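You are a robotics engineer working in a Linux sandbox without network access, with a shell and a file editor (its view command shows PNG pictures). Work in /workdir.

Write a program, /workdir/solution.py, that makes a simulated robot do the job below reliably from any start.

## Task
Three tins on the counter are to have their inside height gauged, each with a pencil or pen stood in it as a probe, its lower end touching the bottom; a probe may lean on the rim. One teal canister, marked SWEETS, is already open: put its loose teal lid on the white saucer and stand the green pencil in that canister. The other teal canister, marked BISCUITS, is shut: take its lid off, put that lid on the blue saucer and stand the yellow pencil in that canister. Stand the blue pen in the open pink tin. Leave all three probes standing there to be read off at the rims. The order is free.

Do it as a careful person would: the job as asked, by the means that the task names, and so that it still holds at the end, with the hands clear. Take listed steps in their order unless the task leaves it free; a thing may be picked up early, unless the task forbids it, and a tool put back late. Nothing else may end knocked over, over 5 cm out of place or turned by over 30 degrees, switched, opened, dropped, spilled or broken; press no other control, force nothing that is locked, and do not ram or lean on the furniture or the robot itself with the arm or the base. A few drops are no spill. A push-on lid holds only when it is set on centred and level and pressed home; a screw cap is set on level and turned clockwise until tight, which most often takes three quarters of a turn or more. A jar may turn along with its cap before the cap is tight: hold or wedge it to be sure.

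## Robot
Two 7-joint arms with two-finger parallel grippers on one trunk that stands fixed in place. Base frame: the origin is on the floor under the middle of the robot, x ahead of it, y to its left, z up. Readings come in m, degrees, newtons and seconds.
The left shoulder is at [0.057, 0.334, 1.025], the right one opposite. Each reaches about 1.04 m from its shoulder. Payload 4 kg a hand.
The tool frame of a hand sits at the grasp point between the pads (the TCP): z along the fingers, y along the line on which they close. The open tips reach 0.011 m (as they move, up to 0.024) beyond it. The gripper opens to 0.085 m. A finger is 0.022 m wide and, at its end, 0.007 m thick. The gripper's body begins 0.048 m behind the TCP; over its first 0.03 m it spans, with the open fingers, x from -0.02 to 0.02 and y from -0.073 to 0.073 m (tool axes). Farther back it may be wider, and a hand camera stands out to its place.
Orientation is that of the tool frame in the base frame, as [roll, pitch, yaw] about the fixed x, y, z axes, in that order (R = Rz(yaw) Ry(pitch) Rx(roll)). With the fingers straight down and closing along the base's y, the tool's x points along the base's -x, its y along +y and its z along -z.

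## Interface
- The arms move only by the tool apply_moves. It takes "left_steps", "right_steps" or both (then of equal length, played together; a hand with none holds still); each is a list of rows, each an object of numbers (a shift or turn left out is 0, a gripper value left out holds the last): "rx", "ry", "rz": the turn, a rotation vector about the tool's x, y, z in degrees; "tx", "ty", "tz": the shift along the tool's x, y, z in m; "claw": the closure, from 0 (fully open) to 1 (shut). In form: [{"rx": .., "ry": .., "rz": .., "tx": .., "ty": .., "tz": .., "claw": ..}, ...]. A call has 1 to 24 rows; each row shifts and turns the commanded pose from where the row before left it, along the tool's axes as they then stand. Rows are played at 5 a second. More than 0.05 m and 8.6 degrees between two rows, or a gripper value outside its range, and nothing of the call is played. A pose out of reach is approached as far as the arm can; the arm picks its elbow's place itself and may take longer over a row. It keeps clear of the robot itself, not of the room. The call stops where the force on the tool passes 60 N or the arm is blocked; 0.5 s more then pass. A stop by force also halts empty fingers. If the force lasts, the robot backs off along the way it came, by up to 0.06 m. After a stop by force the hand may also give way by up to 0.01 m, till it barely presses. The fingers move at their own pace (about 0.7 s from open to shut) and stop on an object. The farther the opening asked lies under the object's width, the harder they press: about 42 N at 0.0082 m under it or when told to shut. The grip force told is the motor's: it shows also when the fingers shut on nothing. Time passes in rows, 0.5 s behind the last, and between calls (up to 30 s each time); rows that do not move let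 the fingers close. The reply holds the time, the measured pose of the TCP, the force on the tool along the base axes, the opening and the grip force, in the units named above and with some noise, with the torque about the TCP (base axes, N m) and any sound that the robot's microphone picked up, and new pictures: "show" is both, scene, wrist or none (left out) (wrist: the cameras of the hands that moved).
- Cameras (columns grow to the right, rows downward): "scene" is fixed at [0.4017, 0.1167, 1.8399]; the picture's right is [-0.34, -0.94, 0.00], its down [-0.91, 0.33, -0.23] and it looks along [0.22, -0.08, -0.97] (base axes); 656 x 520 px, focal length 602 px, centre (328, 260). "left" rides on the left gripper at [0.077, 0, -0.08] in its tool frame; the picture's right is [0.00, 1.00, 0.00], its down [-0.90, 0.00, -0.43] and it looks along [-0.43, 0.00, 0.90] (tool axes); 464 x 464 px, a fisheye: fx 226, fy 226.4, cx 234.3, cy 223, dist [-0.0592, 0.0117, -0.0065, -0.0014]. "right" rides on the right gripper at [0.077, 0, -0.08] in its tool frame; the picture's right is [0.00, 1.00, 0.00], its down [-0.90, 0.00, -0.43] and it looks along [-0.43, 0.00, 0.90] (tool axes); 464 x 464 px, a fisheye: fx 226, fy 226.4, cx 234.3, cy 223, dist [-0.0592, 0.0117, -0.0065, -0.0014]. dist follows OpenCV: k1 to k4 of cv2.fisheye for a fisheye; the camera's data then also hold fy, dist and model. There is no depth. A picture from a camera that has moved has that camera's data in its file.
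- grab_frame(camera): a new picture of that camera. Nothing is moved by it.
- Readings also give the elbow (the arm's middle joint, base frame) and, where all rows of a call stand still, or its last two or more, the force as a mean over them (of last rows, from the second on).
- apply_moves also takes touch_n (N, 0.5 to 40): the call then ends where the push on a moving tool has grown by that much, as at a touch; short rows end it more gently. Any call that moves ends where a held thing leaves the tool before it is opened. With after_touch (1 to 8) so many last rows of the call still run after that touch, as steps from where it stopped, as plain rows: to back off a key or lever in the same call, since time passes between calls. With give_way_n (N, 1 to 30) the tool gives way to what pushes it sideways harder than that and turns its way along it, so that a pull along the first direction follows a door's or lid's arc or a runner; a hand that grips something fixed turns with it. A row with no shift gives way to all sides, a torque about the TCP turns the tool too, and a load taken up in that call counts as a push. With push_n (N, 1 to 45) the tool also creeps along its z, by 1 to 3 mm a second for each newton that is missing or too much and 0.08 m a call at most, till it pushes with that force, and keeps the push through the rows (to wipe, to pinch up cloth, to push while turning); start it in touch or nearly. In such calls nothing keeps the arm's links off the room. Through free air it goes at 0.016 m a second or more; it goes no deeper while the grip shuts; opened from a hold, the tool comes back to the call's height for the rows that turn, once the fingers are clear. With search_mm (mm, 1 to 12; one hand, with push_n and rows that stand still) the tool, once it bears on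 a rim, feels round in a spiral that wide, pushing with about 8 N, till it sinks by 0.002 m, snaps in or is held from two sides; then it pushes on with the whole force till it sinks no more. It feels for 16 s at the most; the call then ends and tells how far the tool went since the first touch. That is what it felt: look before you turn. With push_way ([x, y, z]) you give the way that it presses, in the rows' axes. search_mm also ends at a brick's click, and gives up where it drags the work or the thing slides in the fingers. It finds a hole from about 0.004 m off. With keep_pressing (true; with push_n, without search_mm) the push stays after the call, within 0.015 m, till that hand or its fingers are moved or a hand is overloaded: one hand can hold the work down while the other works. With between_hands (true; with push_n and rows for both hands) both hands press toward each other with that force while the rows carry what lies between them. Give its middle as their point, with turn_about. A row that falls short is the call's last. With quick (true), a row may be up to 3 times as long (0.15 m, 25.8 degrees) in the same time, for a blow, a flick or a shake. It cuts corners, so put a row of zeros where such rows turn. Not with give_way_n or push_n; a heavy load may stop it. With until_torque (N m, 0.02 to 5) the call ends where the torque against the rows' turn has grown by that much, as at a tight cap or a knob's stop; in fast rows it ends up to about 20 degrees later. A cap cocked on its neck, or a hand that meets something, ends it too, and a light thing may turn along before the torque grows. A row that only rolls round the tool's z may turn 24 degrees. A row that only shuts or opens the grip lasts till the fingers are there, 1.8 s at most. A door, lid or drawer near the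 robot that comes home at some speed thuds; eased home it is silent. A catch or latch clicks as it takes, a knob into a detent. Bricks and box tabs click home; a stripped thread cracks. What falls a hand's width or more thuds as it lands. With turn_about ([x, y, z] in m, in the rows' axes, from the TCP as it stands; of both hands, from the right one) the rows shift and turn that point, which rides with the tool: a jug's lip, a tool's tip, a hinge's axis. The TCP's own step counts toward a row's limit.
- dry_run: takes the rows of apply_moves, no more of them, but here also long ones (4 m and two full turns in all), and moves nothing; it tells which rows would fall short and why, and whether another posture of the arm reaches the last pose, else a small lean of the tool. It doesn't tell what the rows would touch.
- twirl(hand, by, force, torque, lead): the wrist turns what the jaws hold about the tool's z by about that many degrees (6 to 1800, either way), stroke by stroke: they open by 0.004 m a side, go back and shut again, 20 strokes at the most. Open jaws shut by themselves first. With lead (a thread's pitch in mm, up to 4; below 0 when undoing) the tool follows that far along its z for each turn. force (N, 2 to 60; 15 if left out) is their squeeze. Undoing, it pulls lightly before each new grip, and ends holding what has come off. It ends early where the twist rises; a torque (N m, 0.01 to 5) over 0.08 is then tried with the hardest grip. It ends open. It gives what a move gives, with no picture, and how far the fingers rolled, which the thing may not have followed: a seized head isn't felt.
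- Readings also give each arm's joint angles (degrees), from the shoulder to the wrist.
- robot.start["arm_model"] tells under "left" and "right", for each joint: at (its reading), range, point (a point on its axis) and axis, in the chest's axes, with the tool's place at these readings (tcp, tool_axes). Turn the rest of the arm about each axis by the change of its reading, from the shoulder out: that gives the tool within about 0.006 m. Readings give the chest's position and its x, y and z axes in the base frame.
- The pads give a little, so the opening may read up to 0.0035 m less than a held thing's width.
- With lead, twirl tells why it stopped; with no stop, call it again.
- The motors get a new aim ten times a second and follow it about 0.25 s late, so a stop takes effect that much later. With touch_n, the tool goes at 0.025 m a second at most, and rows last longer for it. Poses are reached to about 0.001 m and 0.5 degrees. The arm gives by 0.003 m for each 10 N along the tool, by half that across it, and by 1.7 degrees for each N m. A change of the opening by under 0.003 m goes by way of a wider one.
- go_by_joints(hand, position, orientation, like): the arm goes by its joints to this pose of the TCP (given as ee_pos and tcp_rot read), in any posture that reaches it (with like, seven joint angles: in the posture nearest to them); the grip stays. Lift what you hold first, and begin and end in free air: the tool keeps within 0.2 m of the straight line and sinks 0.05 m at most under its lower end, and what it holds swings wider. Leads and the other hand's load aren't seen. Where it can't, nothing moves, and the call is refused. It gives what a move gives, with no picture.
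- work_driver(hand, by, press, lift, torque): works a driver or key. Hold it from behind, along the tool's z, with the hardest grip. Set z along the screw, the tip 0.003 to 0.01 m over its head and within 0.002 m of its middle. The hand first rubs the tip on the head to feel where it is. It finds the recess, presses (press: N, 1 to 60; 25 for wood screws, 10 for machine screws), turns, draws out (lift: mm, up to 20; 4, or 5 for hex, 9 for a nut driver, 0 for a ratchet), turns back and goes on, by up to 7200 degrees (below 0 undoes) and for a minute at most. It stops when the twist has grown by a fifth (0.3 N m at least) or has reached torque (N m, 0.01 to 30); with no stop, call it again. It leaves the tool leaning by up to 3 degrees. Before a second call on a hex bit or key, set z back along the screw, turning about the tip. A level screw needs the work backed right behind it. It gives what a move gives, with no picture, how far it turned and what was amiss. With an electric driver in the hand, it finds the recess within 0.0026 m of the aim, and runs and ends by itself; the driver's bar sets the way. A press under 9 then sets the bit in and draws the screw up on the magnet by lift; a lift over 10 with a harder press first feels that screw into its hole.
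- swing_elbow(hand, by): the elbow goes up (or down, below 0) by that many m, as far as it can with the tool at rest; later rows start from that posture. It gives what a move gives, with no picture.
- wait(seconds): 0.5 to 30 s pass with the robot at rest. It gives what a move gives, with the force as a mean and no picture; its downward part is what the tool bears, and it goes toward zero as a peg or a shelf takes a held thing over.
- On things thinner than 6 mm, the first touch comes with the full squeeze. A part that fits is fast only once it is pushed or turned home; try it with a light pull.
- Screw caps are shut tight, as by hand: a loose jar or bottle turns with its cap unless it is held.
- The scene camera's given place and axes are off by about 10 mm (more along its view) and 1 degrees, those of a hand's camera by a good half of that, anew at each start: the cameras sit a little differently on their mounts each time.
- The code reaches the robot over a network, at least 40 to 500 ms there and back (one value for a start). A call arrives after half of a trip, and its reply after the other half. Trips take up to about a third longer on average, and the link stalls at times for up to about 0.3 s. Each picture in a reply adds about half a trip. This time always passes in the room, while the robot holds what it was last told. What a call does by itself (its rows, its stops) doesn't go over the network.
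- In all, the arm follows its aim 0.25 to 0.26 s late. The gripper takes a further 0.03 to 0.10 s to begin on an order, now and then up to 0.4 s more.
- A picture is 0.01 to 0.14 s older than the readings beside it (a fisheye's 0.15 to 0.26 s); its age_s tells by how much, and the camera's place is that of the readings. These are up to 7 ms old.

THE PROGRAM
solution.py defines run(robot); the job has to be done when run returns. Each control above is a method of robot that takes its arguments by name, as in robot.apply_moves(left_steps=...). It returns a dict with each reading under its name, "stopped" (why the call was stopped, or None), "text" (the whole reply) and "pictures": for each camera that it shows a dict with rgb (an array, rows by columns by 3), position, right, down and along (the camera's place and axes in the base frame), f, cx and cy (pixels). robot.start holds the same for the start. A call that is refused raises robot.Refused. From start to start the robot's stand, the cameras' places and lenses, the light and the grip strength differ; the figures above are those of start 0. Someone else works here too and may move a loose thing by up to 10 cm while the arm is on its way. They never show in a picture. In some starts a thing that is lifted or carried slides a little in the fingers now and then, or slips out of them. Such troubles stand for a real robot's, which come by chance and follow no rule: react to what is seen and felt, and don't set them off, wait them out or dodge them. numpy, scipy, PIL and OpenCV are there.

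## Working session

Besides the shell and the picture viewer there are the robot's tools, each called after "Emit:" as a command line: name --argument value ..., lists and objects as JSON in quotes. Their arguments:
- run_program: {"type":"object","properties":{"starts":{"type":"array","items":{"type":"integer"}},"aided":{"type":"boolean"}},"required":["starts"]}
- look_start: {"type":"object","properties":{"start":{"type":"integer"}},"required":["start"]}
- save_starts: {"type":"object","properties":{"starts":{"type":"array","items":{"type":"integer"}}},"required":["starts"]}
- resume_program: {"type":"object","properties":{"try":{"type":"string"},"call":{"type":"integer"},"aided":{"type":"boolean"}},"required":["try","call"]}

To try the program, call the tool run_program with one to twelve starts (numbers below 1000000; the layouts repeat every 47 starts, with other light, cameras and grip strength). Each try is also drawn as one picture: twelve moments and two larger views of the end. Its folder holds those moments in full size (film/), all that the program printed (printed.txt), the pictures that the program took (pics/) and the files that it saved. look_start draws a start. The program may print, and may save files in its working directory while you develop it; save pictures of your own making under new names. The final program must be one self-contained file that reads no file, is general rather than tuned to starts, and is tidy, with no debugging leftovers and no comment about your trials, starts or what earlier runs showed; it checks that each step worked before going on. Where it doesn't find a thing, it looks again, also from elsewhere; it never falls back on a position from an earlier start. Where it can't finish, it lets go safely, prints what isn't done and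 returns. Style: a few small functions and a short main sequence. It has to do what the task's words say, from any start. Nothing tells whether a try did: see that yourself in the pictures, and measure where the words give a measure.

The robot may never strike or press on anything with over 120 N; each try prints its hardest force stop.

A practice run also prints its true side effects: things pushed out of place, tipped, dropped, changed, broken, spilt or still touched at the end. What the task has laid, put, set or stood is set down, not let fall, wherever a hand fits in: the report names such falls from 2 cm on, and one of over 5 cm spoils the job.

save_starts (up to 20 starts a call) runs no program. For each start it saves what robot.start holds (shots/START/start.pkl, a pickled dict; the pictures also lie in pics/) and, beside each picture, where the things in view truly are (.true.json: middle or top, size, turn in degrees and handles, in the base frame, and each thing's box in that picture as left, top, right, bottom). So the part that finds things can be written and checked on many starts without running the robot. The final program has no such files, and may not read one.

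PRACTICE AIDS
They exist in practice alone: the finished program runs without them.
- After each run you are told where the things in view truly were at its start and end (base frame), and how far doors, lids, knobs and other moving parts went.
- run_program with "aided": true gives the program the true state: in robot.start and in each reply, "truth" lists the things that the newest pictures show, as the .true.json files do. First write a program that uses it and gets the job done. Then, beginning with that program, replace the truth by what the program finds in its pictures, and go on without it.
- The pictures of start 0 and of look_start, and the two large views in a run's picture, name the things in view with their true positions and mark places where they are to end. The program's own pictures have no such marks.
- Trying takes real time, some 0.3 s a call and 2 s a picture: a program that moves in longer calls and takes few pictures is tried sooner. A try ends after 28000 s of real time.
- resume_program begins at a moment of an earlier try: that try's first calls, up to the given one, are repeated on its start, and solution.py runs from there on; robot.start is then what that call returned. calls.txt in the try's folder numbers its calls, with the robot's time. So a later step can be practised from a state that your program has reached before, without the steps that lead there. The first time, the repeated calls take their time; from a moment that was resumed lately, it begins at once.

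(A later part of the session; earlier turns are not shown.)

```bash
cd /workdir; cat dev/p3_job.py
```

```text
# ---------------------------------------------------------------- the counter as a whole

# Where the left hand looks from, as (place, heading, tilt, roll); the right hand mirrors it.
LOOKOUTS = [((0.64, 0.12, 1.05), -15, 20, 10), ((0.50, 0.00, 1.05), -35, 35, 0), ((0.60, 0.20, 1.05), -30, 50, -30),
            ((0.62, 0.34, 1.05), 0, 25, 0), ((0.60, 0.10, 1.05), -20, 20, 100), ((0.58, 0.14, 1.06), 0, 0, 170)]
PARKED = (0.48, 0.60, 1.10), 30, 10, 45
TRAVEL_HEIGHT, CARRY_HEIGHT = 0.2, 0.025


def station(hand, place, heading, tilt, roll):
    return Pose(np.multiply(place, (1, hand.outward, 1)), pointing(heading * hand.outward, tilt, roll * hand.outward))


class Bench:
    """The two hands, and the things on the counter as the pictures last showed them."""

    def __init__(self, robot, things, shut_tin):
        self.robot, self.hands = robot, [Hand(robot, "left"), Hand(robot, "right")]
        self.things, self.shut_tin = things, shut_tin
        self.counter, self.mounts, self.clear_spots = COUNTER_GUESS, {}, []

    def placed(self, kind=object):
        held = [hand.load.thing for hand in self.hands if hand.load]
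        return [thing for thing in self.things if isinstance(thing, kind) and thing.at is not None and thing not in held]

    def is_shut(self, thing):
        return thing is self.shut_tin and (thing.at is None or any(apart(lid.at, thing.at) < 0.04 for lid in self.placed(Lid)))

    def obstacles(self, but=None):
        return np.vstack([np.empty((0, 4))] + [thing.balls() for thing in self.placed() if thing is not but])

    def route(self, hand, goal, long_way):
        """Poses that rise straight, cross over all that is in the way and sink as near to the goal as is safe."""
        path = [hand.pose, *glide(hand.pose, goal, pivot=hand.load.at if hand.load else np.zeros(3), long_way=long_way)]
        balls, obstacles = hand.balls(), self.obstacles()
        height = CARRY_HEIGHT if hand.load or apart(hand.pose.at, goal.at) < 0.06 else TRAVEL_HEIGHT
        lifts = maximum_filter1d([needed_lift(pose, balls, obstacles, 0.012, self.counter + height) for pose in path], 3)
        end = goal.shifted(needed_lift(goal, balls, obstacles, 0.012, self.counter + CARRY_HEIGHT) * UP)
        path = [hand.pose, *(pose.shifted(lift * UP) for pose, lift in zip(path, lifts)), end]
        return [pose for a, b in pairwise(path) for pose in glide(a, b, 0.045)]

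    def travel(self, hand, *goals):
        """Takes the shortest route that the arm can follow to one of the goals."""
        for route in sorted((self.route(hand, *choice) for choice in product(goals, (False, True))), key=len):
            if hand.can_follow(route):
                return hand.follow(route)
        raise Setback(f"the {hand.side} arm has no way to its goal")

    def park(self):
        """Takes the empty hands out to the sides."""
        for hand in self.hands:
            goal = station(hand, *PARKED)
            if hand.load or np.linalg.norm(hand.pose.at - goal.at) < 0.01:
                continue
            try:
                self.travel(hand, goal)
            except Setback:
                hand.move(hand.pose.shifted(max(self.counter + TRAVEL_HEIGHT + 0.06 - hand.pose.at[2], 0) * UP))
            hand.unwind(goal)
            hand.open(FULL_OPENING)

    def tour(self):
        """Brings the cameras to one view of the counter after the other, and yields each one's name."""
        for hand in self.hands:
            for lookout in LOOKOUTS:
                with suppress(Setback):
                    self.travel(hand, station(hand, *lookout))
                    yield hand.side
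            self.park()
        yield "scene"

    def picture(self, camera):
        return self.robot.grab_frame(camera=camera)["pictures"][camera]

    def view(self, camera):
        return View(self.picture(camera), self.mounts[camera], self.counter)

    def sighting(self, view, thing, everywhere=False):
        """The best sighting that is not another thing's; away from the last known place it has to be a sure one."""
        rivals = [other for other in self.placed(type(thing)) if other is not thing]
        area = (WORK_MIDDLE, WORK_HALF) if everywhere else (thing.at, (0.12, 0.12))
        found = [s for s in thing.sight(view, *area)
                 if s.score > (thing.FAIR if not everywhere and apart(s.at, thing.at) < 0.015 else thing.SURE)]
        if not isinstance(thing, Probe):
            found = [s for s in found if all(apart(s.at, other.at) > 0.06 for other in rivals)]
        elif not found or thing.tin and not everywhere:
            tins = set(self.placed(Dish) if everywhere else [thing.tin]) - {None, *(other.tin for other in rivals)}
            found = [Sighting(shown_inside(view, thing, tin), tin.at, -UP, tin)
                     for tin in tins if tin.is_tin and not self.is_shut(tin)]
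            found = [s for s in found if s.score > 0.005]
        return max(found, key=lambda s: s.score, default=None)

    def note(self, thing, sighting):
        thing.at = sighting.at
        if isinstance(thing, Probe):
            thing.way, thing.tin = sighting.way, sighting.tin
        elif isinstance(thing, Lid):
            thing.first_height = None
            if thing.at[2] > self.counter + 0.1:
                self.shut_tin.at = thing.at + (self.shut_tin.height - KNOB_ON_CANISTER) * UP
            elif any(apart(dish.at, thing.at) < dish.half for dish in self.placed(Dish)):
                thing.at = thing.at + sighting.way / sighting.way[2] * (KNOB_ON_SAUCER - KNOB_ON_COUNTER)

    def look(self, view):
        """Updates the things that the view shows near their last places, and gives them."""
        seen = set()
        for thing in self.placed():
            if not self.is_shut(thing) and (sighting := self.sighting(view, thing)):
                self.note(thing, sighting)
                seen.add(thing)
        return seen

    def find(self, views):
        """Goes through views until each thing was seen near its last place, or elsewhere by two views that agree."""
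        missing = {thing: [] for thing in self.things}
        for view in views:
            seen = self.look(view)
            for thing, earlier in list(missing.items()):
                if thing in seen or self.is_shut(thing):
                    del missing[thing]
                elif sighting := self.sighting(view, thing, everywhere=True):
                    if any(np.linalg.norm(sighting.at - at) < 0.02 for at in earlier):
                        self.note(thing, sighting)
                        del missing[thing]
                    earlier.append(sighting.at)
            if not missing:
                break
        return set(missing)

    def get_bearings(self):
        """Calibrates the cameras on a tour and finds the things in its pictures."""
        self.park()
        shots = [(camera, self.picture(camera)) for camera in self.tour()]
        self.mounts, self.counter = calibrate(shots)
        self.find(View(picture, self.mounts[camera], self.counter) for camera, picture in reversed(shots))
        self.clear_spots = [thing.at for thing in self.placed((Probe, Lid)) if thing.at[2] < self.counter + 0.05]

    def survey(self):
        """Looks from above with the hands out of the way, then from elsewhere; gives the things not found."""
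        self.park()
        missing = self.find(map(self.view, chain(["scene"], self.tour())))
        self.park()
        return missing


# ---------------------------------------------------------------- taking and setting down

TURNS = 0, 20, -20, 40, -40, 60, -60
KNOB_IN_HAND = np.array([0, 0, 0.014])
HOVERS = (0, 0, 0.07), (-0.03, 0.05, 0.11), (-0.03, -0.05, 0.11)


def first_free(bench, hand, poses, opening, but):
    """The first of the poses that is in reach and has room for the hand."""
    balls, obstacles = hand_balls(opening), bench.obstacles(but)
    return next((pose for pose in poses if needed_lift(pose, balls, obstacles, 0.004) == 0
                 and hand.reaches(pose) and hand.reaches(pose.shifted(max(bench.counter + 0.23 - pose.at[2], 0.06) * UP))), None)


def grips(hand, thing):
    """Poses to take the thing in, the best first: a lid by its knob, a probe by its blunt end, else anywhere."""
    if isinstance(thing, Lid):
        for tilt, turn in product((30, 45, 15), TURNS):
            yield aimed(pointing(hand.heading(thing.at) + turn, tilt), KNOB_IN_HAND, thing.at)
        return
    at_end = [(0.009 - thing.length / 2, tilt, 180) for tilt in (15, 22, 8)]
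    elsewhere = product(sorted(np.linspace(-0.4, 0.4, 9) * thing.length, key=abs), (0, 15, -15, 30, -30), (0, 180))
    for along, tilt, roll in chain(at_end, elsewhere):
        axes = pointing(bearing(thing.way), tilt, roll)
        corner = min(FINGERTIP_CORNERS, key=lambda c: axes[2] @ c)
        yield aimed(axes, corner, thing.at + along * thing.way - thing.radius * UP)


def best_grip(bench, hand, thing):
    return first_free(bench, hand, grips(hand, thing), thing.width + FINGER_ROOM, thing)


def fit_to_stand(probe, at, way):
    """Whether a probe that lies so in tool axes sticks out far enough, and slantwise, to reach a tin's bottom."""
    return way[0] < -0.7 and way[2] > 0.05 and (at - FINGERTIP_CORNERS[0]) @ way > probe.length / 2 - 0.022


def choose_hand(bench, thing, dish):
    def drawbacks(hand):
        grip = best_grip(bench, hand, thing)
        unfit = grip is None or isinstance(thing, Probe) and not fit_to_stand(thing, grip.inner(thing.at), thing.way @ grip.axes)
        return grip is None, unfit, apart(hand.shoulder, dish.at)
    return min(bench.hands, key=drawbacks)


def approach(bench, hand, thing):
    """Hovers over the thing until a fresh picture agrees with the aim; gives the grip."""
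    hovers, grip = list(HOVERS), best_grip(bench, hand, thing)
    for _ in range(5):
        if not (grip and hovers):
            break
        bench.travel(hand, grip.shifted(hovers[0]))
        if thing not in bench.look(bench.view(hand.side)):
            hovers.pop(0)
            continue
        aim, grip = grip, best_grip(bench, hand, thing)
        if grip and apart(aim.at, grip.at) < 0.015:
            return grip
    raise Setback(f"the {hand.side} hand finds no grip on the {thing.name}")


def pick_up(bench, hand, thing):
    grip = approach(bench, hand, thing)
    hand.open(thing.width + FINGER_ROOM)
    bench.travel(hand, grip)
    if hand.touch_down(grip, 0.008 if isinstance(thing, Probe) else 0) > 0.007:
        raise Setback(f"the fingers met something over the {thing.name}")
    if hand.reading["stopped"]:
        hand.move(hand.pose.shifted(0.001 * UP))
    hand.take(thing)
    hand.move(hand.pose.shifted(0.02 * UP), 0.006)


def release(hand, opening):
    thing, at, way = hand.load.thing, hand.pose.outer(hand.load.at), hand.pose.axes @ hand.load.way
    hand.open(opening)
    thing.at = at
    if isinstance(thing, Probe):
        thing.way = way


def put_aside(bench, hand):
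    """Sets the load down on the roomiest of the spots known to be counter, a probe pointing ahead."""
    load, thing = hand.load, hand.load.thing
    is_probe = isinstance(thing, Probe)
    turn = turn_z(-bearing(thing.way) if is_probe else 0)
    height, obstacles = bench.counter + (thing.radius if is_probe else KNOB_ON_COUNTER), bench.obstacles()

    def room(spot):
        balls = spot + (thing.balls()[:, :3] - thing.at) @ turn.T
        return min(np.min(apart(balls[:, None], obstacles[:, :3]) - obstacles[:, 3]), 0.06) - 0.05 * apart(spot, thing.at)

    spots = [np.array([x + 0.01, y + aside, height]) for x, y, _ in bench.clear_spots for aside in (0, 0.04, -0.04)]
    goal = aimed(turn @ load.taken.axes, load.at, max(spots, key=room))
    bench.park()
    try:
        bench.travel(hand, goal)
        hand.touch_down(goal, 0.012)
    except Setback:
        if not hand.load:
            raise
        hand.move(hand.pose.shifted((bench.counter - hand.pose.at[2]) * UP), 0.003, touch_n=3)
    release(hand, thing.width + FINGER_ROOM)


def watch(bench, hand, dish):
    """The free hand looks from the side at the dish and the load; a probe may have slid in the fingers."""
    watcher, load = next(other for other in bench.hands if other is not hand), hand.load
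    for turn, height in (75, 0.26), (55, 0.32), (90, 0.32):
        heading = bearing(hand.pose.axes[:, 2]) + hand.outward * turn
        place = np.array([*dish.at[:2], bench.counter + height]) - turn_z(heading) @ AHEAD * 0.25
        bench.travel(watcher, Pose(place, pointing(heading, 15 + np.degrees(np.arctan2(0.29, height + 0.1 - dish.height)))))
        view, pose = bench.view(watcher.side), hand.pose
        if dish not in bench.look(view):
            continue
        if isinstance(load.thing, Lid):
            return
        found = sight_probe(view, load.thing, pose.outer(load.at), (0.03, 0.05), -pose.axes[:, 0], pose.axes[:, 2], range(-15, 60, 3))
        found = [s for s in found if s.score > load.thing.FAIR and s.way[2] < 0]
        if found:
            best = max(found, key=lambda s: s.score)
            load.at, load.way = pose.inner(best.at), best.way @ pose.axes
            return
    raise Setback(f"the {load.thing.name} is not seen over the {dish.name}")


def line_up(bench, hand, dish, goals):
    """Brings the load over the dish until the free hand's picture agrees with the aim; gives the goal."""
    agreed = False
    for _ in range(5):
        goal = first_free(bench, hand, goals(bench, hand, dish), hand.width, dish)
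        if goal is None:
            break
        bench.travel(hand, goal)
        if agreed:
            return goal
        aim = dish.at
        watch(bench, hand, dish)
        agreed = apart(aim, dish.at) < 0.015
    raise Setback(f"the {hand.side} hand cannot bring the {hand.load.thing.name} to the {dish.name}")


# ---------------------------------------------------------------- the steps

TRIES = 10


def seats(bench, hand, saucer):
    """Poses that rest the held lid, level, in the middle of the saucer."""
    load = hand.load
    for turn in TURNS:
        axes = turn_z(hand.heading(saucer.at) + turn - bearing(load.taken.axes[:, 2])) @ load.taken.axes
        yield aimed(axes, load.at, saucer.at + (KNOB_ON_SAUCER - saucer.height) * UP)


def put_lid(bench, hand, saucer):
    seat = line_up(bench, hand, saucer, seats)
    if abs(hand.touch_down(seat, 0.014)) > 0.012:
        raise Setback(f"the lid did not come to rest on the {saucer.name}")
    release(hand, KNOB_WIDTH + FINGER_ROOM)
    hand.move(hand.pose.shifted(0.04 * UP), 0.01)


def stances(bench, hand, tin):
    """Poses that put the held probe's tip on the middle of the tin's bottom, leaning almost to the rim."""
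    load, probe, depth = hand.load, hand.load.thing, tin.height - TIN_FLOOR
    if fit_to_stand(probe, load.at, load.way):
        lean = np.arctan2(tin.half - probe.radius - 0.006, depth)
        for turn in TURNS:
            axes = pointing(hand.heading(tin.at) + turn, 90 - np.degrees(lean + np.arcsin(load.way[2])))
            yield aimed(axes, load.at + load.way * probe.length / 2, tin.at - depth * UP)


def stand_probe(bench, hand, tin):
    load, probe = hand.load, hand.load.thing
    stance = next(stances(bench, hand, tin), None)
    if stance is None:
        raise Setback(f"the {probe.name} has to be laid straight and taken by its end")
    bench.travel(hand, *(aimed(stance.axes, load.at, probe.at + aside * LEFT) for aside in (0, 0.03, -0.03)))
    bench.look(bench.view(hand.side))
    stance = line_up(bench, hand, tin, stances)
    if abs(hand.touch_down(stance, 0.018)) > 0.015:
        raise Setback(f"the {probe.name} did not come to the bottom of the {tin.name}")
    release(hand, probe.width + 0.01)
    probe.tin = tin
    hand.move(hand.pose.shifted(0.02 * UP - 0.03 * hand.pose.axes[:, 2]), 0.01)


def is_done(bench, thing, dish):
    return thing.tin is dish if isinstance(thing, Probe) else apart(thing.at, dish.at) < 0.02


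def attempt(bench, place, thing, dish):
    """One try at a step; whatever is still held after a setback is set down."""
    hand = choose_hand(bench, thing, dish)
    try:
        pick_up(bench, hand, thing)
        place(bench, hand, dish)
    except Setback as why:
        print(f"Setback: {why}.")
        if hand.load:
            with suppress(Setback):
                put_aside(bench, hand)


def work_through(bench, steps):
    """Looks, tries the first step that is not seen to be done, and so on; yields the undone steps after each look."""
    tries = Counter()
    while True:
        missing = bench.survey()
        undone = [step for step in steps if missing.intersection(step) or not is_done(bench, *step[1:])]
        yield undone
        possible = [step for step in undone
                    if tries[step] < TRIES and not missing.intersection(step) and not bench.is_shut(step[2])]
        if not possible:
            return
        tries[possible[0]] += 1
        attempt(bench, *possible[0])


def pencil(colour):
    return Probe(f"{colour} pencil", 0.172, 0.004, ((colour, 0.023, 0.159), ("pink", 0.0, 0.009)))


def run(robot):
    white, blue = (Dish(f"{colour} saucer", colour, 0.0745, 0.0745, 0.019) for colour in ("white", "blue"))
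    sweets, biscuits = (Dish(f"{mark} canister", "teal", 0.047, 0.047, 0.15) for mark in ("SWEETS", "BISCUITS"))
    tin = Dish("pink tin", "pink", 0.0355, 0.012, 0.113)
    pen = Probe("blue pen", 0.142, 0.005, (("blue", 0.008, 0.091), ("dark", 0.091, 0.124)))
    steps = [(put_lid, Lid("SWEETS lid", KNOB_ON_COUNTER), white), (put_lid, Lid("BISCUITS lid", KNOB_ON_CANISTER), blue),
             (stand_probe, pen, tin), (stand_probe, pencil("green"), sweets), (stand_probe, pencil("yellow"), biscuits)]
    bench = Bench(robot, [dish for *_, dish in steps] + [thing for _, thing, _ in steps], biscuits)
    undone = steps
    try:
        bench.get_bearings()
        for undone in work_through(bench, steps):
            print(f"Steps seen to be done: {len(steps) - len(undone)} of {len(steps)}.")
    except (Setback, robot.Refused) as why:
        print(f"Giving up: {why}.")
    for _, thing, dish in undone:
        print(f"Not done: the {thing.name} to the {dish.name}.")
```

```bash
cd /workdir; cat dev/p1_see.py; cat dev/p4_dev.py; cat dev/build.py; cat dev/lg.py
```

```text
"""Puts two lids on their saucers and stands three probes in their tins."""
from collections import Counter, namedtuple
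from contextlib import suppress
from dataclasses import dataclass
from itertools import chain, combinations, pairwise, product

import cv2
import numpy as np
from scipy.ndimage import gaussian_filter1d, maximum_filter, maximum_filter1d
from scipy.optimize import least_squares
from scipy.spatial.transform import Rotation

AHEAD, LEFT, UP = np.eye(3)
COUNTER_GUESS = 0.76
WORK_MIDDLE, WORK_HALF = (0.7, 0.0), (0.34, 0.62)

# Hue, its tolerance and the least saturation, with the counter taken as white.
HUES = {"teal": (183, 13, 0.10), "blue": (224, 14, 0.14), "green": (122, 30, 0.06), "yellow": (47, 9, 0.10),
        "wood": (31, 10, 0.18), "pink": (355, 20, 0.08),
        "shaded blue": (228, 22, 0.17), "shaded green": (115, 32, 0.13), "shaded yellow": (45, 20, 0.17)}
LID_RADIUS, KNOB_WIDTH, KNOB_OVER_RIM = 0.0505, 0.022, 0.023
KNOB_ON_COUNTER, KNOB_ON_SAUCER, KNOB_ON_CANISTER = 0.039, 0.052, 0.175
TIN_FLOOR = 0.004

Sighting = namedtuple("Sighting", "score at way tin", defaults=[None, None])


class Setback(Exception):
    """A step did not work out; everything is looked at afresh before it is tried again."""


# ---------------------------------------------------------------- seeing

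def unit(v):
    return v / max(np.linalg.norm(v), 1e-9)


def apart(a, b):
    """Distance in the plane of the counter."""
    return np.linalg.norm((np.asarray(a) - b)[..., :2], axis=-1)


def grid(middle, half, step, u=AHEAD, v=LEFT):
    a, b = (np.arange(-round(h / step), round(h / step) + 1) * step for h in half)
    return middle + a[:, None, None] * u + b[None, :, None] * v


def ring(radius):
    angles = np.linspace(0, 2 * np.pi, 72, endpoint=False)[:, None]
    return radius * (np.cos(angles) * AHEAD + np.sin(angles) * LEFT)


class Camera:
    """The geometry of one picture, corrected by the camera's mounting error (shift, turn)."""

    def __init__(self, picture, mount=np.zeros(6)):
        axes = np.array([picture[k] for k in ("right", "down", "along")])
        self.position = np.array(picture["position"]) + mount[:3] @ axes
        self.axes = Rotation.from_rotvec(mount[3:]).as_matrix() @ axes
        self.focal = np.array([picture["f"], picture.get("fy", picture["f"])])
        self.centre = np.array([picture["cx"], picture["cy"]]) - 0.5
        self.lens = [*picture["dist"][::-1], 1] if "dist" in picture else None

    def bend(self, angle):
        return np.tan(angle) if self.lens is None else angle * np.polyval(self.lens, angle ** 2)

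    def pixels(self, points):
        local = (points - self.position) @ self.axes.T
        side = np.linalg.norm(local[..., :2], axis=-1, keepdims=True) + 1e-9
        angle = np.minimum(np.arctan2(side, local[..., 2:]), 1.4)
        return self.centre + self.focal * local[..., :2] / side * self.bend(angle)

    def ray(self, pixel):
        offset = (pixel - self.centre) / self.focal
        angles = np.linspace(0, 1.3, 500)
        angle = np.interp(np.linalg.norm(offset), self.bend(angles), angles)
        return np.array([*np.sin(angle) * unit(offset), np.cos(angle)]) @ self.axes

    def sample(self, image, points):
        uv = self.pixels(points).astype(np.float32)
        return cv2.remap(image, uv[..., 0], uv[..., 1], cv2.INTER_LINEAR)


class View(Camera):
    """A picture balanced on the counter's colour, with a map from 0 to 1 for each colour of interest."""

    def __init__(self, picture, mount, counter):
        super().__init__(picture, mount)
        self.counter = counter
        plain = self.sample(picture["rgb"], grid([*WORK_MIDDLE, counter], WORK_HALF, 0.01)).reshape(-1, 3) + 1.0
        light = plain.sum(axis=1)
        self.rgb = (picture["rgb"] / np.median(plain[light >= 0.75 * np.percentile(light, 98)], axis=0)).astype("f")
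        hue, sat, val = cv2.split(cv2.cvtColor(self.rgb, cv2.COLOR_RGB2HSV))
        self.maps = {name: np.clip(2 - np.abs((hue - mid + 180) % 360 - 180) / wide * 1.5, 0, 1)
                     * np.clip((sat - least) / 0.1, 0, 1) * (val > 0.13) for name, (mid, wide, least) in HUES.items()}
        self.maps["dark"] = np.clip((0.58 - val) / 0.12, 0, 1) * np.clip((0.4 - sat) / 0.1, 0, 1) * (val > 0.04)
        self.maps["white"] = np.clip((val - 0.7) / 0.15, 0, 1) * np.clip((0.17 - sat) / 0.05, 0, 1)

    def share(self, colour, points):
        return self.sample(self.maps[colour], points)


def shared_marks(shots):
    """Rays (in camera axes) to marks that two pictures both show, as (index, index, rays, rays)."""
    plane, marks = grid([0.78, 0, COUNTER_GUESS], (0.34, 0.55), 0.0015), []
    sift = cv2.SIFT_create(contrastThreshold=0.02, enable_precise_upscale=True)
    for _, picture in shots:
        camera = Camera(picture)
        keys, looks = sift.detectAndCompute(camera.sample(picture["rgb"], plane), None)
        spots = plane[0, 0] + 0.0015 * np.array([(key.pt[1], key.pt[0], 0) for key in keys]).reshape(-1, 3)
        marks.append((spots, (spots - camera.position) @ camera.axes.T, looks))
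    for (i, one), (j, other) in combinations([m for m in enumerate(marks) if len(m[1][0]) > 1], 2):
        found = [(m.queryIdx, m.trainIdx) for m, n in cv2.BFMatcher().knnMatch(one[2], other[2], k=2)
                 if m.distance < 0.8 * n.distance and apart(one[0][m.queryIdx], other[0][m.trainIdx]) < 0.05]
        if found:
            a, b = np.array(found).T
            yield i, j, one[1][a], other[1][b]


def calibrate(shots):
    """Fits each camera's mounting error so that rays to shared marks meet; also gives the counter's height."""
    names, pairs = sorted({name for name, _ in shots}), list(shared_marks(shots))
    spread = np.repeat([0.006, 0.012], 3)

    def mounts(x):
        return dict(zip(names, x.reshape(-1, 6) * spread))

    def meetings(x):
        cameras, rows = [Camera(picture, mounts(x)[name]) for name, picture in shots], []
        for i, j, a, b in pairs:
            u, v, base = a @ cameras[i].axes, b @ cameras[j].axes, cameras[j].position - cameras[i].position
            normal = np.cross(u, v)
            size = np.linalg.norm(normal, axis=1) + 1e-9
            height = cameras[i].position[2] + u[:, 2] * np.sum(np.cross(base, v) * normal, axis=1) / size ** 2
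            rows.append(np.column_stack([normal @ base / size, height]))
        return np.vstack(rows).T

    x = np.zeros(6 * len(names))
    for scale in (6, 2, 0.7):
        x = least_squares(lambda x: np.r_[meetings(x)[0] / 0.001, np.tile(0.25 * x, 24)], x,
                          loss="cauchy", f_scale=scale, max_nfev=25).x
    gaps, heights = meetings(x)
    levels = COUNTER_GUESS + np.arange(-0.06, 0.06, 0.0005)
    votes = np.exp(-((heights[np.abs(gaps) < 0.001, None] - levels) / 0.002) ** 2).sum(axis=0)
    return mounts(x), levels[votes.argmax()] - 0.0005


def rim_distance(dish, offsets, turn):
    """How far points lie outside (+) or inside (-) the rim, seen from above."""
    c, s = np.cos(turn), np.sin(turn)
    q = np.abs(offsets[..., :2] @ np.array([[c, -s], [s, c]])) - (dish.half - dish.corner)
    return np.linalg.norm(np.maximum(q, 0), axis=-1) + np.minimum(q.max(axis=-1), 0) - dish.corner


def wall_fits(view, dish, at):
    """Whether the tin's outside, where this view shows it, has the tin's colour."""
    outward = ring(1.0)
    wall = at + dish.half * outward - np.linspace(0.3, 0.8, 6)[:, None, None] * dish.height * UP
    facing = outward @ unit(view.position - wall.mean(axis=(0, 1))) - dish.half / np.linalg.norm(view.position - at)
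    if np.sum(facing > 0.35) < 6:
        return True
    teal = view.share("teal", wall[:, facing > 0.35]).mean()
    return teal > 0.15 if dish.colour == "teal" else teal < 0.3


def sight_dish(view, dish, middle, half):
    """Matches of the rim's outline and of the colour just inside it."""
    step, is_tin = 0.0015, dish.is_tin
    plane = grid([*middle[:2], view.counter + dish.height], np.add(half, 1.3 * dish.half), step)
    top = cv2.GaussianBlur(view.sample(view.rgb, plane), (0, 0), 0.8)
    gx, gy = np.gradient(top, axis=(0, 1))
    strength = np.sum(gx ** 2 + gy ** 2, axis=-1) + (0.004 if is_tin else 0.0005)
    edges = np.sum(gx ** 2 - gy ** 2, axis=-1) / strength, np.sum(2 * gx * gy, axis=-1) / strength
    inside = view.share("dark" if is_tin else dish.colour, plane)
    patch, found = grid(np.zeros(3), [1.35 * dish.half] * 2, step), []
    for turn in np.radians(np.arange(-45, 45, 5) if dish.corner < dish.half else [0]):
        distance = rim_distance(dish, patch, turn)
        nx, ny = np.gradient(distance / step)
        line, band = np.exp(-(distance / 0.0015) ** 2), (distance < -0.002) & (distance > -0.2 * dish.half)
        edge = sum(cv2.filter2D(e, -1, k * line / line.sum()) for e, k in zip(edges, (nx ** 2 - ny ** 2, 2 * nx * ny)))
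        score = edge * np.clip(cv2.filter2D(inside, -1, band / band.sum()) / 0.6, 0, 1)
        score[np.any(np.abs(plane[..., :2] - middle[:2]) > half, axis=-1)] = 0
        peaks = np.argwhere((score == maximum_filter(score, 21)) & (score > 0.2))
        found += [Sighting(score[i, j], plane[i, j]) for i, j in peaks]
    return [f for f in found if not is_tin or wall_fits(view, dish, f.at)]


def sight_lids(view, middle, half):
    """Wooden knobs within teal discs; the size of the disc tells whether it sits on a canister."""
    _, _, stats, pixels = cv2.connectedComponentsWithStats(np.uint8(view.maps["wood"] > 0.5))
    for pixel in pixels[(stats[:, 4] > 15) & (stats[:, 4] < 2500)]:
        ray = view.ray(pixel)
        if ray[2] > -0.5:
            continue
        heights = np.r_[np.arange(-0.015, 0.035, 0.001) + KNOB_ON_COUNTER,
                        np.arange(-0.02, 0.03, 0.001) + KNOB_ON_CANISTER]
        knobs = view.position + np.outer((view.counter + heights - view.position[2]) / ray[2], ray)
        rims = (knobs - KNOB_OVER_RIM * UP)[:, None]
        inner, outer = (view.share("teal", rims + ring(LID_RADIUS + d)).mean(axis=1) for d in (-0.003, 0.003))
        best = gaussian_filter1d(inner - outer, 3).argmax()
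        collar, knob = (view.share(c, knobs[best] + ring(r)[None]).mean() for c, r in (("teal", 0.018), ("wood", 0.006)))
        level = KNOB_ON_CANISTER if heights[best] > 0.1 else KNOB_ON_COUNTER
        at = knobs[best] + ray * (level - heights[best]) / ray[2]
        if collar > 0.4 and knob > 0.5 and np.all(np.abs(at[:2] - middle[:2]) < half):
            yield Sighting((inner - outer)[best], at, ray)


def streaks(view, colour, plane, step):
    """A colour in a plane, less all patches of it that are too wide to be a probe."""
    share = view.share(colour, plane)
    disc = cv2.getStructuringElement(cv2.MORPH_ELLIPSE, (round(0.011 / step) * 2 + 1,) * 2)
    return cv2.morphologyEx(share, cv2.MORPH_TOPHAT, disc)


def fit_probe(view, probe, at, way, normal):
    """Refines a rough line in the plane with this normal, and slides the probe's bands along it."""
    step = 0.001
    for width in (0.012, 0.008):
        strip = grid(at, (0.6 * probe.length, 0.024), step, way, np.cross(normal, way))
        near = np.abs((strip - at) @ np.cross(normal, way)) < width
        weights = (streaks(view, probe.colour, strip, step) * near).ravel() + 1e-9
        at = np.average(strip.reshape(-1, 3), axis=0, weights=weights)
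        way = np.linalg.eigh(np.cov(strip.reshape(-1, 3).T, aweights=weights))[1][:, -1]
    along = np.arange(-0.012, probe.length + 0.012, step)
    for way in (way, -way):
        strip = grid(at, (probe.length, 0.003), step, way, np.cross(normal, way))
        total = 0
        for colour, begin, end in probe.bands:
            share = view.share(colour, strip).max(axis=1)
            band = (along >= begin) & (along < end)
            beside = ~band & (along > begin - 0.012) & (along < end + 0.012)
            total = total + np.correlate(share, 1.0 * band - 0.7 * beside, "valid")
        best = gaussian_filter1d(total, 1.5).argmax()
        middle = at + way * (best * step + 0.012 - probe.length / 2)
        yield Sighting(total[best] * step / sum(end - begin for _, begin, end in probe.bands), middle, way)


def sight_probe(view, probe, middle, half, u=AHEAD, v=LEFT, turns=range(0, 180, 3)):
    """Matches of the probe in the plane through `middle` that u and v span."""
    step, (_, begin, end) = 0.002, probe.bands[0]
    plane = grid(middle, np.add(half, probe.length / 2), step, u, v)
    share, patch = streaks(view, probe.colour, plane, step), grid(np.zeros(3), [(end - begin) / 2] * 2, step)
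    found = []
    for turn in np.radians(turns):
        way = np.array([np.cos(turn), np.sin(turn), 0])
        line = np.exp(-(patch @ np.cross(UP, way) / 0.002) ** 2) * (np.abs(patch @ way) < (end - begin) / 2)
        score = cv2.filter2D(share, -1, line / line.sum())
        best = np.unravel_index(score.argmax(), score.shape)
        found.append((score[best], plane[best], way[0] * u + way[1] * v))
    found.sort(key=lambda f: -f[0])
    rough = [f for k, f in enumerate(found) if f[0] > 0.2 and all(np.linalg.norm(f[1] - g[1]) > 0.04 for g in found[:k])]
    return [fit for _, at, way in rough[:3] for fit in fit_probe(view, probe, at, way, np.cross(u, v))]


def shown_inside(view, probe, tin):
    """The length of the probe that shows within the tin's mouth; where it is expected, its eraser counts too."""
    step = 0.001
    mouth = grid(tin.at, [tin.half + 0.04] * 2, step)
    shown = (streaks(view, f"shaded {probe.colour}", mouth, step) > 0.5) & (apart(mouth, tin.at) < tin.half)
    if tin is probe.tin and tin.colour != "pink":
        shown |= (streaks(view, "pink", mouth, step) > 0.5) & (apart(mouth, tin.at) < tin.half + 0.025)
    return shown.sum() * step ** 2 / probe.width


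# ---------------------------------------------------------------- the things

@dataclass(eq=False)
class Dish:
    """A saucer or a tin. Its rim is a rounded square (a circle if corner == half); `at` is the rim's middle."""
    name: str
    colour: str
    half: float
    corner: float
    height: float
    at: np.ndarray = None
    FAIR, SURE = 0.3, 0.52

    @property
    def is_tin(self):
        return self.height > 0.05

    def sight(self, view, middle, half):
        return sight_dish(view, self, middle, half)

    def balls(self):
        radius = self.half + 0.42 * (self.half - self.corner) + 0.002
        return np.array([[*self.at - radius * UP, radius]])


@dataclass(eq=False)
class Lid:
    """`at` is the middle of the knob. Until it is first seen, only its height tells it from its twin."""
    name: str
    first_height: float
    at: np.ndarray = None
    width = KNOB_WIDTH
    FAIR, SURE = 0.25, 0.35

    def sight(self, view, middle, half):
        return [s for s in sight_lids(view, middle, half)
                if not self.first_height or abs(s.at[2] - view.counter - self.first_height) < 0.03]

    def balls(self):
        skirt = self.at + ring(LID_RADIUS - 0.012)[::6] + (0.012 - KNOB_ON_COUNTER) * UP
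        return np.insert([*skirt, self.at - 0.006 * UP], 3, 0.012, axis=1)


@dataclass(eq=False)
class Probe:
    """Bands are (colour, from, to), measured from the blunt end. `at` is its middle, `way` points to its tip."""
    name: str
    length: float
    radius: float
    bands: tuple
    at: np.ndarray = None
    way: np.ndarray = None
    tin: Dish = None
    FAIR, SURE = 0.6, 0.78

    @property
    def colour(self):
        return self.bands[0][0]

    @property
    def width(self):
        return 2 * self.radius

    def sight(self, view, middle, half):
        return sight_probe(view, self, np.array([*middle[:2], view.counter + self.radius]), half)

    def balls(self):
        if self.tin:
            return self.tin.balls() + [0, 0, 0.02, 0.01]
        return np.insert(self.at + np.linspace(-0.5, 0.5, 15)[:, None] * self.length * self.way, 3, self.radius, axis=1)


# ---- dev wrapper (not in the final program)
import pickle, time, traceback, copy
_print = print
def print(*a):
    if not str(a[0]).startswith('Steps seen'): _print(*a)
_LOG = []; _T = {'truth': None, 't': 0, 'cam': None, 'n': 0}
class _R:
    def __init__(s, r): s._r = r; s.start = r.start; s.Refused = r.Refused
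    def __getattr__(s, k):
        f = getattr(s._r, k)
        def g(**kw):
            out = f(**kw); _T['n'] += 1; _T['t'] = out.get('t', _T['t'])
            if k == 'grab_frame': _T['truth'] = out.get('truth'); _T['cam'] = kw['camera']
            e = {a: b for a, b in out.items() if a not in ('pictures', 'text', 'truth')}
            if k == 'dry_run' or 'sound' in out.get('text', '') or 'heard' in out.get('text', ''): e['text'] = out['text']
            if k == 'grab_frame': e['truth'] = out.get('truth')
            _LOG.append(('call', _T['n'], k, {a: (len(b) if 'steps' in a else b) for a, b in kw.items()}, e))
            return out
        return g
_look = Bench.look
def _look2(s, view):
    before = copy.deepcopy(s.things); held = [h.load.thing.name for h in s.hands if h.load]
    seen = _look(s, view)
    _LOG.append(('look', _T['n'], _T['cam'], [vars(t) | {'tin': getattr(getattr(t, 'tin', None), 'name', None)} for t in before],
                 {t.name: (t.at, getattr(t, 'way', None), getattr(getattr(t, 'tin', None), 'name', None)) for t in seen}, held, s.mounts, s.counter, _T['truth']))
    for t, b in zip(s.things, before):
        if t in seen and b.at is not None and not getattr(b, 'tin', None) and apart(t.at, b.at) > 0.015: print(f"  [{_T['n']}] {_T['cam']}: {t.name} jumped {np.round((t.at - b.at) * 1000)[:2]}")
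    if _T['cam'] == 'scene' and s.clear_spots:
        m = [t.name for t in s.things if t not in seen and not s.is_shut(t)]
        if m: print(f"  [{_T['n']}] scene misses {m}")
    return seen
Bench.look = _look2
_attempt = attempt
def attempt(bench, place, thing, dish):
    _print(f"[{_T['n']}] {thing.name};", end=' '); _attempt(bench, place, thing, dish)
_td = Hand.touch_down
def _td2(s, goal, slack):
    h = _td(s, goal, slack); _LOG.append(('touch', _T['n'], h, s.load and s.load.thing.name, s.load and (s.load.at, s.load.way)))
    if abs(h) > 0.005: print(f"  [{_T['n']}] touch {h*1000:.1f} mm", s.load and s.load.thing.name)
    return h
Hand.touch_down = _td2
_watch = watch
def watch(bench, hand, dish):
    a, w = hand.load.at, hand.load.way; _watch(bench, hand, dish)
    d = np.degrees(np.arcsin(hand.load.way[2]) - np.arcsin(w[2]))
    _LOG.append(('held', _T['n'], hand.load.thing.name, hand.load.at - a, d))
    if abs(d) > 3 or np.linalg.norm(hand.load.at - a) > 0.008: print(f"  [{_T['n']}] in hand: {np.round((hand.load.at - a) * 1000)} {d:.1f} deg")
_run = run
def run(robot):
    try: _run(_R(robot))
    except Exception: print(f"[{_T['n']}]", traceback.format_exc()[-900:])
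    finally: print(f"end [{_T['n']}] t={_T['t']:.0f} cpu={time.process_time():.0f}"); pickle.dump(_LOG, open('log.pkl', 'wb'))
import sys,os
os.chdir(os.path.dirname(os.path.abspath(__file__)))
parts=['p1_see.py','p2_move.py','p3_job.py']
core=''.join(open(p).read() for p in parts)
open('core.py','w').write(core)
open('../solution.py','w').write(core+('' if 'final' in sys.argv else open('p4_dev.py').read()))
import pickle,sys,glob,numpy as np
np.set_printoptions(suppress=True,precision=3,linewidth=200)
def load(run): return pickle.load(open(glob.glob(f'/workdir/runs/{run}/log.pkl')[0],'rb'))
if __name__=='__main__':
  L=load(sys.argv[1]); a,b=int(sys.argv[2]),int(sys.argv[3])
  for e in L:
    if not a<=e[1]<=b: continue
    if e[0]=='call':
        _,n,k,kw,r=e
        side='left' if 'left_steps' in kw else 'right'
        if k=='apply_moves': print(n,side[0],list(kw.values()),'t',r['t'],np.array(r[side+'_ee_pos']),np.round(r[side+'_tcp_rot']).astype(int),'w',r[side+'_width'],'F',r[side+'_force'],'J',np.round(r[side+'_joint angles']).astype(int),(r['stopped'] or '')[:50],[l for l in r.get('text','').split('\n') if 'sound' in l or 'heard' in l] or '')
        elif k=='dry_run':
            if 'every' not in r['text']: print(n,'dry',r['text'][r['text'].find('('):][:170])
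        else: print(n,k,kw,[(t['name'],t['centre'],t['yaw'],t['tilt']) for t in r.get('truth') or [] if t['name'] in('pen','pencil','lid')] if len(sys.argv)>4 else '')
    elif e[0]=='look': print('   seen',{k.split()[0][:3]+k.split()[1][:1]:np.round(v[0],3).tolist() if not v[2] else 'in' for k,v in e[4].items()})
    else: print('  ',e)
def looks(run):
    """yields (n, cam, picture, log entry)"""
    import data
    P=data.pics(run)[3:]; L=load(run)
    g=[e for e in L if e[0]=='call' and e[2]=='grab_frame']; byn={e[1]:p for e,p in zip(g,P)}
    for e in L:
        if e[0]=='look' and e[1]>g[12][1]: yield e[1],e[2],byn[e[1]],e
```

```bash
cd /workdir; ls runs; ls runs/*014* | head -30; for d in runs/*014*; do echo == $d; cat $d/printed.txt; done
```

```text
003_start0
004_start0
005_start0
005_start1
005_start2
005_start3
006_start0
006_start2
007_start0
008_start0
008_start2
008_start4
009_start1
009_start10
009_start11
009_start2
009_start3
009_start9
010_start1
010_start10
010_start2
010_start9
011_start4
012_start4
013_start0
013_start2
013_start3
013_start6
014_start12
014_start13
014_start14
014_start15
014_start16
014_start17
014_start4
014_start5
014_start7
014_start8
runs/014_start12:
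calls.txt
film
film.png
log.pkl
pics
printed.txt
solution.py

runs/014_start13:
calls.txt
film
film.png
log.pkl
pics
printed.txt
solution.py

runs/014_start14:
calls.txt
film
film.png
log.pkl
pics
printed.txt
solution.py

runs/014_start15:
calls.txt
film
== runs/014_start12
[54] SWEETS lid; [88] BISCUITS lid;   [91] left: green pencil jumped [19.  0.]
  [122] scene: green pencil jumped [-19.  -0.]
[122] blue pen; [159] green pencil;   [181] in hand: [3. 0. 6.] 6.3 deg
[197] yellow pencil; end [234] t=420 cpu=26
== runs/014_start13
[54] SWEETS lid; [88] BISCUITS lid; [123] blue pen; [161] green pencil; Setback: the right arm has no way to its goal.
  [191] scene misses ['green pencil']
[198] green pencil; [234] yellow pencil; end [271] t=473 cpu=31
== runs/014_start14
[54] SWEETS lid; [88] BISCUITS lid; [122] blue pen; [160] green pencil;   [182] left: yellow pencil jumped [23.  1.]
  [198] scene: yellow pencil jumped [-22.   0.]
[198] yellow pencil; end [235] t=417 cpu=29
== runs/014_start15
[54] SWEETS lid; [88] BISCUITS lid; [122] blue pen; [160] green pencil; Setback: the right arm has no way to its goal.
[193] green pencil;   [230] scene: yellow pencil jumped [-23.  -0.]
[230] yellow pencil; end [268] t=444 cpu=34
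== runs/014_start16
[54] SWEETS lid; [88] BISCUITS lid; [122] blue pen; Setback: the blue pen slipped out of the fingers.
  [144] scene misses ['blue pen']
[154] blue pen; [190] green pencil; [228] yellow pencil; end [266] t=463 cpu=33
== runs/014_start17
[54] SWEETS lid; [88] BISCUITS lid; [122] blue pen; [159] green pencil; Setback: the green pencil slipped out of the fingers.
  [181] scene misses ['green pencil']
[191] green pencil; [228] yellow pencil; Setback: the fingers missed the yellow pencil.
  [247] scene: yellow pencil jumped [ 33. -61.]
[247] yellow pencil; end [285] t=529 cpu=34
== runs/014_start4
[54] SWEETS lid; [88] BISCUITS lid; [122] blue pen; [160] green pencil; [198] yellow pencil; Setback: the fingers missed the yellow pencil.
  [217] scene: yellow pencil jumped [ 42. -90.]
[217] yellow pencil; end [255] t=439 cpu=31
== runs/014_start5
[54] SWEETS lid; [88] BISCUITS lid; [122] blue pen; [160] green pencil; Setback: the right arm has no way to its goal.
[192] green pencil; Setback: the fingers missed the green pencil.
  [211] scene: green pencil jumped [63. -1.]
[211] green pencil; [249] yellow pencil; end [287] t=464 cpu=35
== runs/014_start7
[54] SWEETS lid; [88] BISCUITS lid; [122] blue pen; Setback: the blue pen slipped out of the fingers.
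  [142] scene misses ['blue pen']
[152] blue pen; Setback: the blue pen slipped out of the fingers.
  [173] scene misses ['blue pen']
[183] blue pen; Setback: the blue pen has to be laid straight and taken by its end.
[221] blue pen;   [258] scene misses ['blue pen']
[265] green pencil;   [287] left: yellow pencil jumped [17.  4.]
  [287] in hand: [ 5. -0.  7.] 6.6 deg
  [303] scene: yellow pencil jumped [-17.  -2.]
  [303] scene misses ['blue pen']
[310] yellow pencil;   [347] scene misses ['blue pen']
end [354] t=606 cpu=44
== runs/014_start8
[54] SWEETS lid; [88] BISCUITS lid; [122] blue pen; Setback: the blue pen slipped out of the fingers.
  [142] scene misses ['blue pen']
[152] blue pen; Setback: the blue pen slipped out of the fingers.
  [172] scene misses ['blue pen']
[182] blue pen;   [198] right: yellow pencil jumped [25. -2.]
  [203] left: yellow pencil jumped [-25.   3.]
[220] green pencil; Setback: the right arm has no way to its goal.
[253] green pencil;   [274] in hand: [1. 0. 6.] 4.8 deg
[290] yellow pencil;   [316] touch -5.0 mm yellow pencil
end [327] t=548 cpu=37
```

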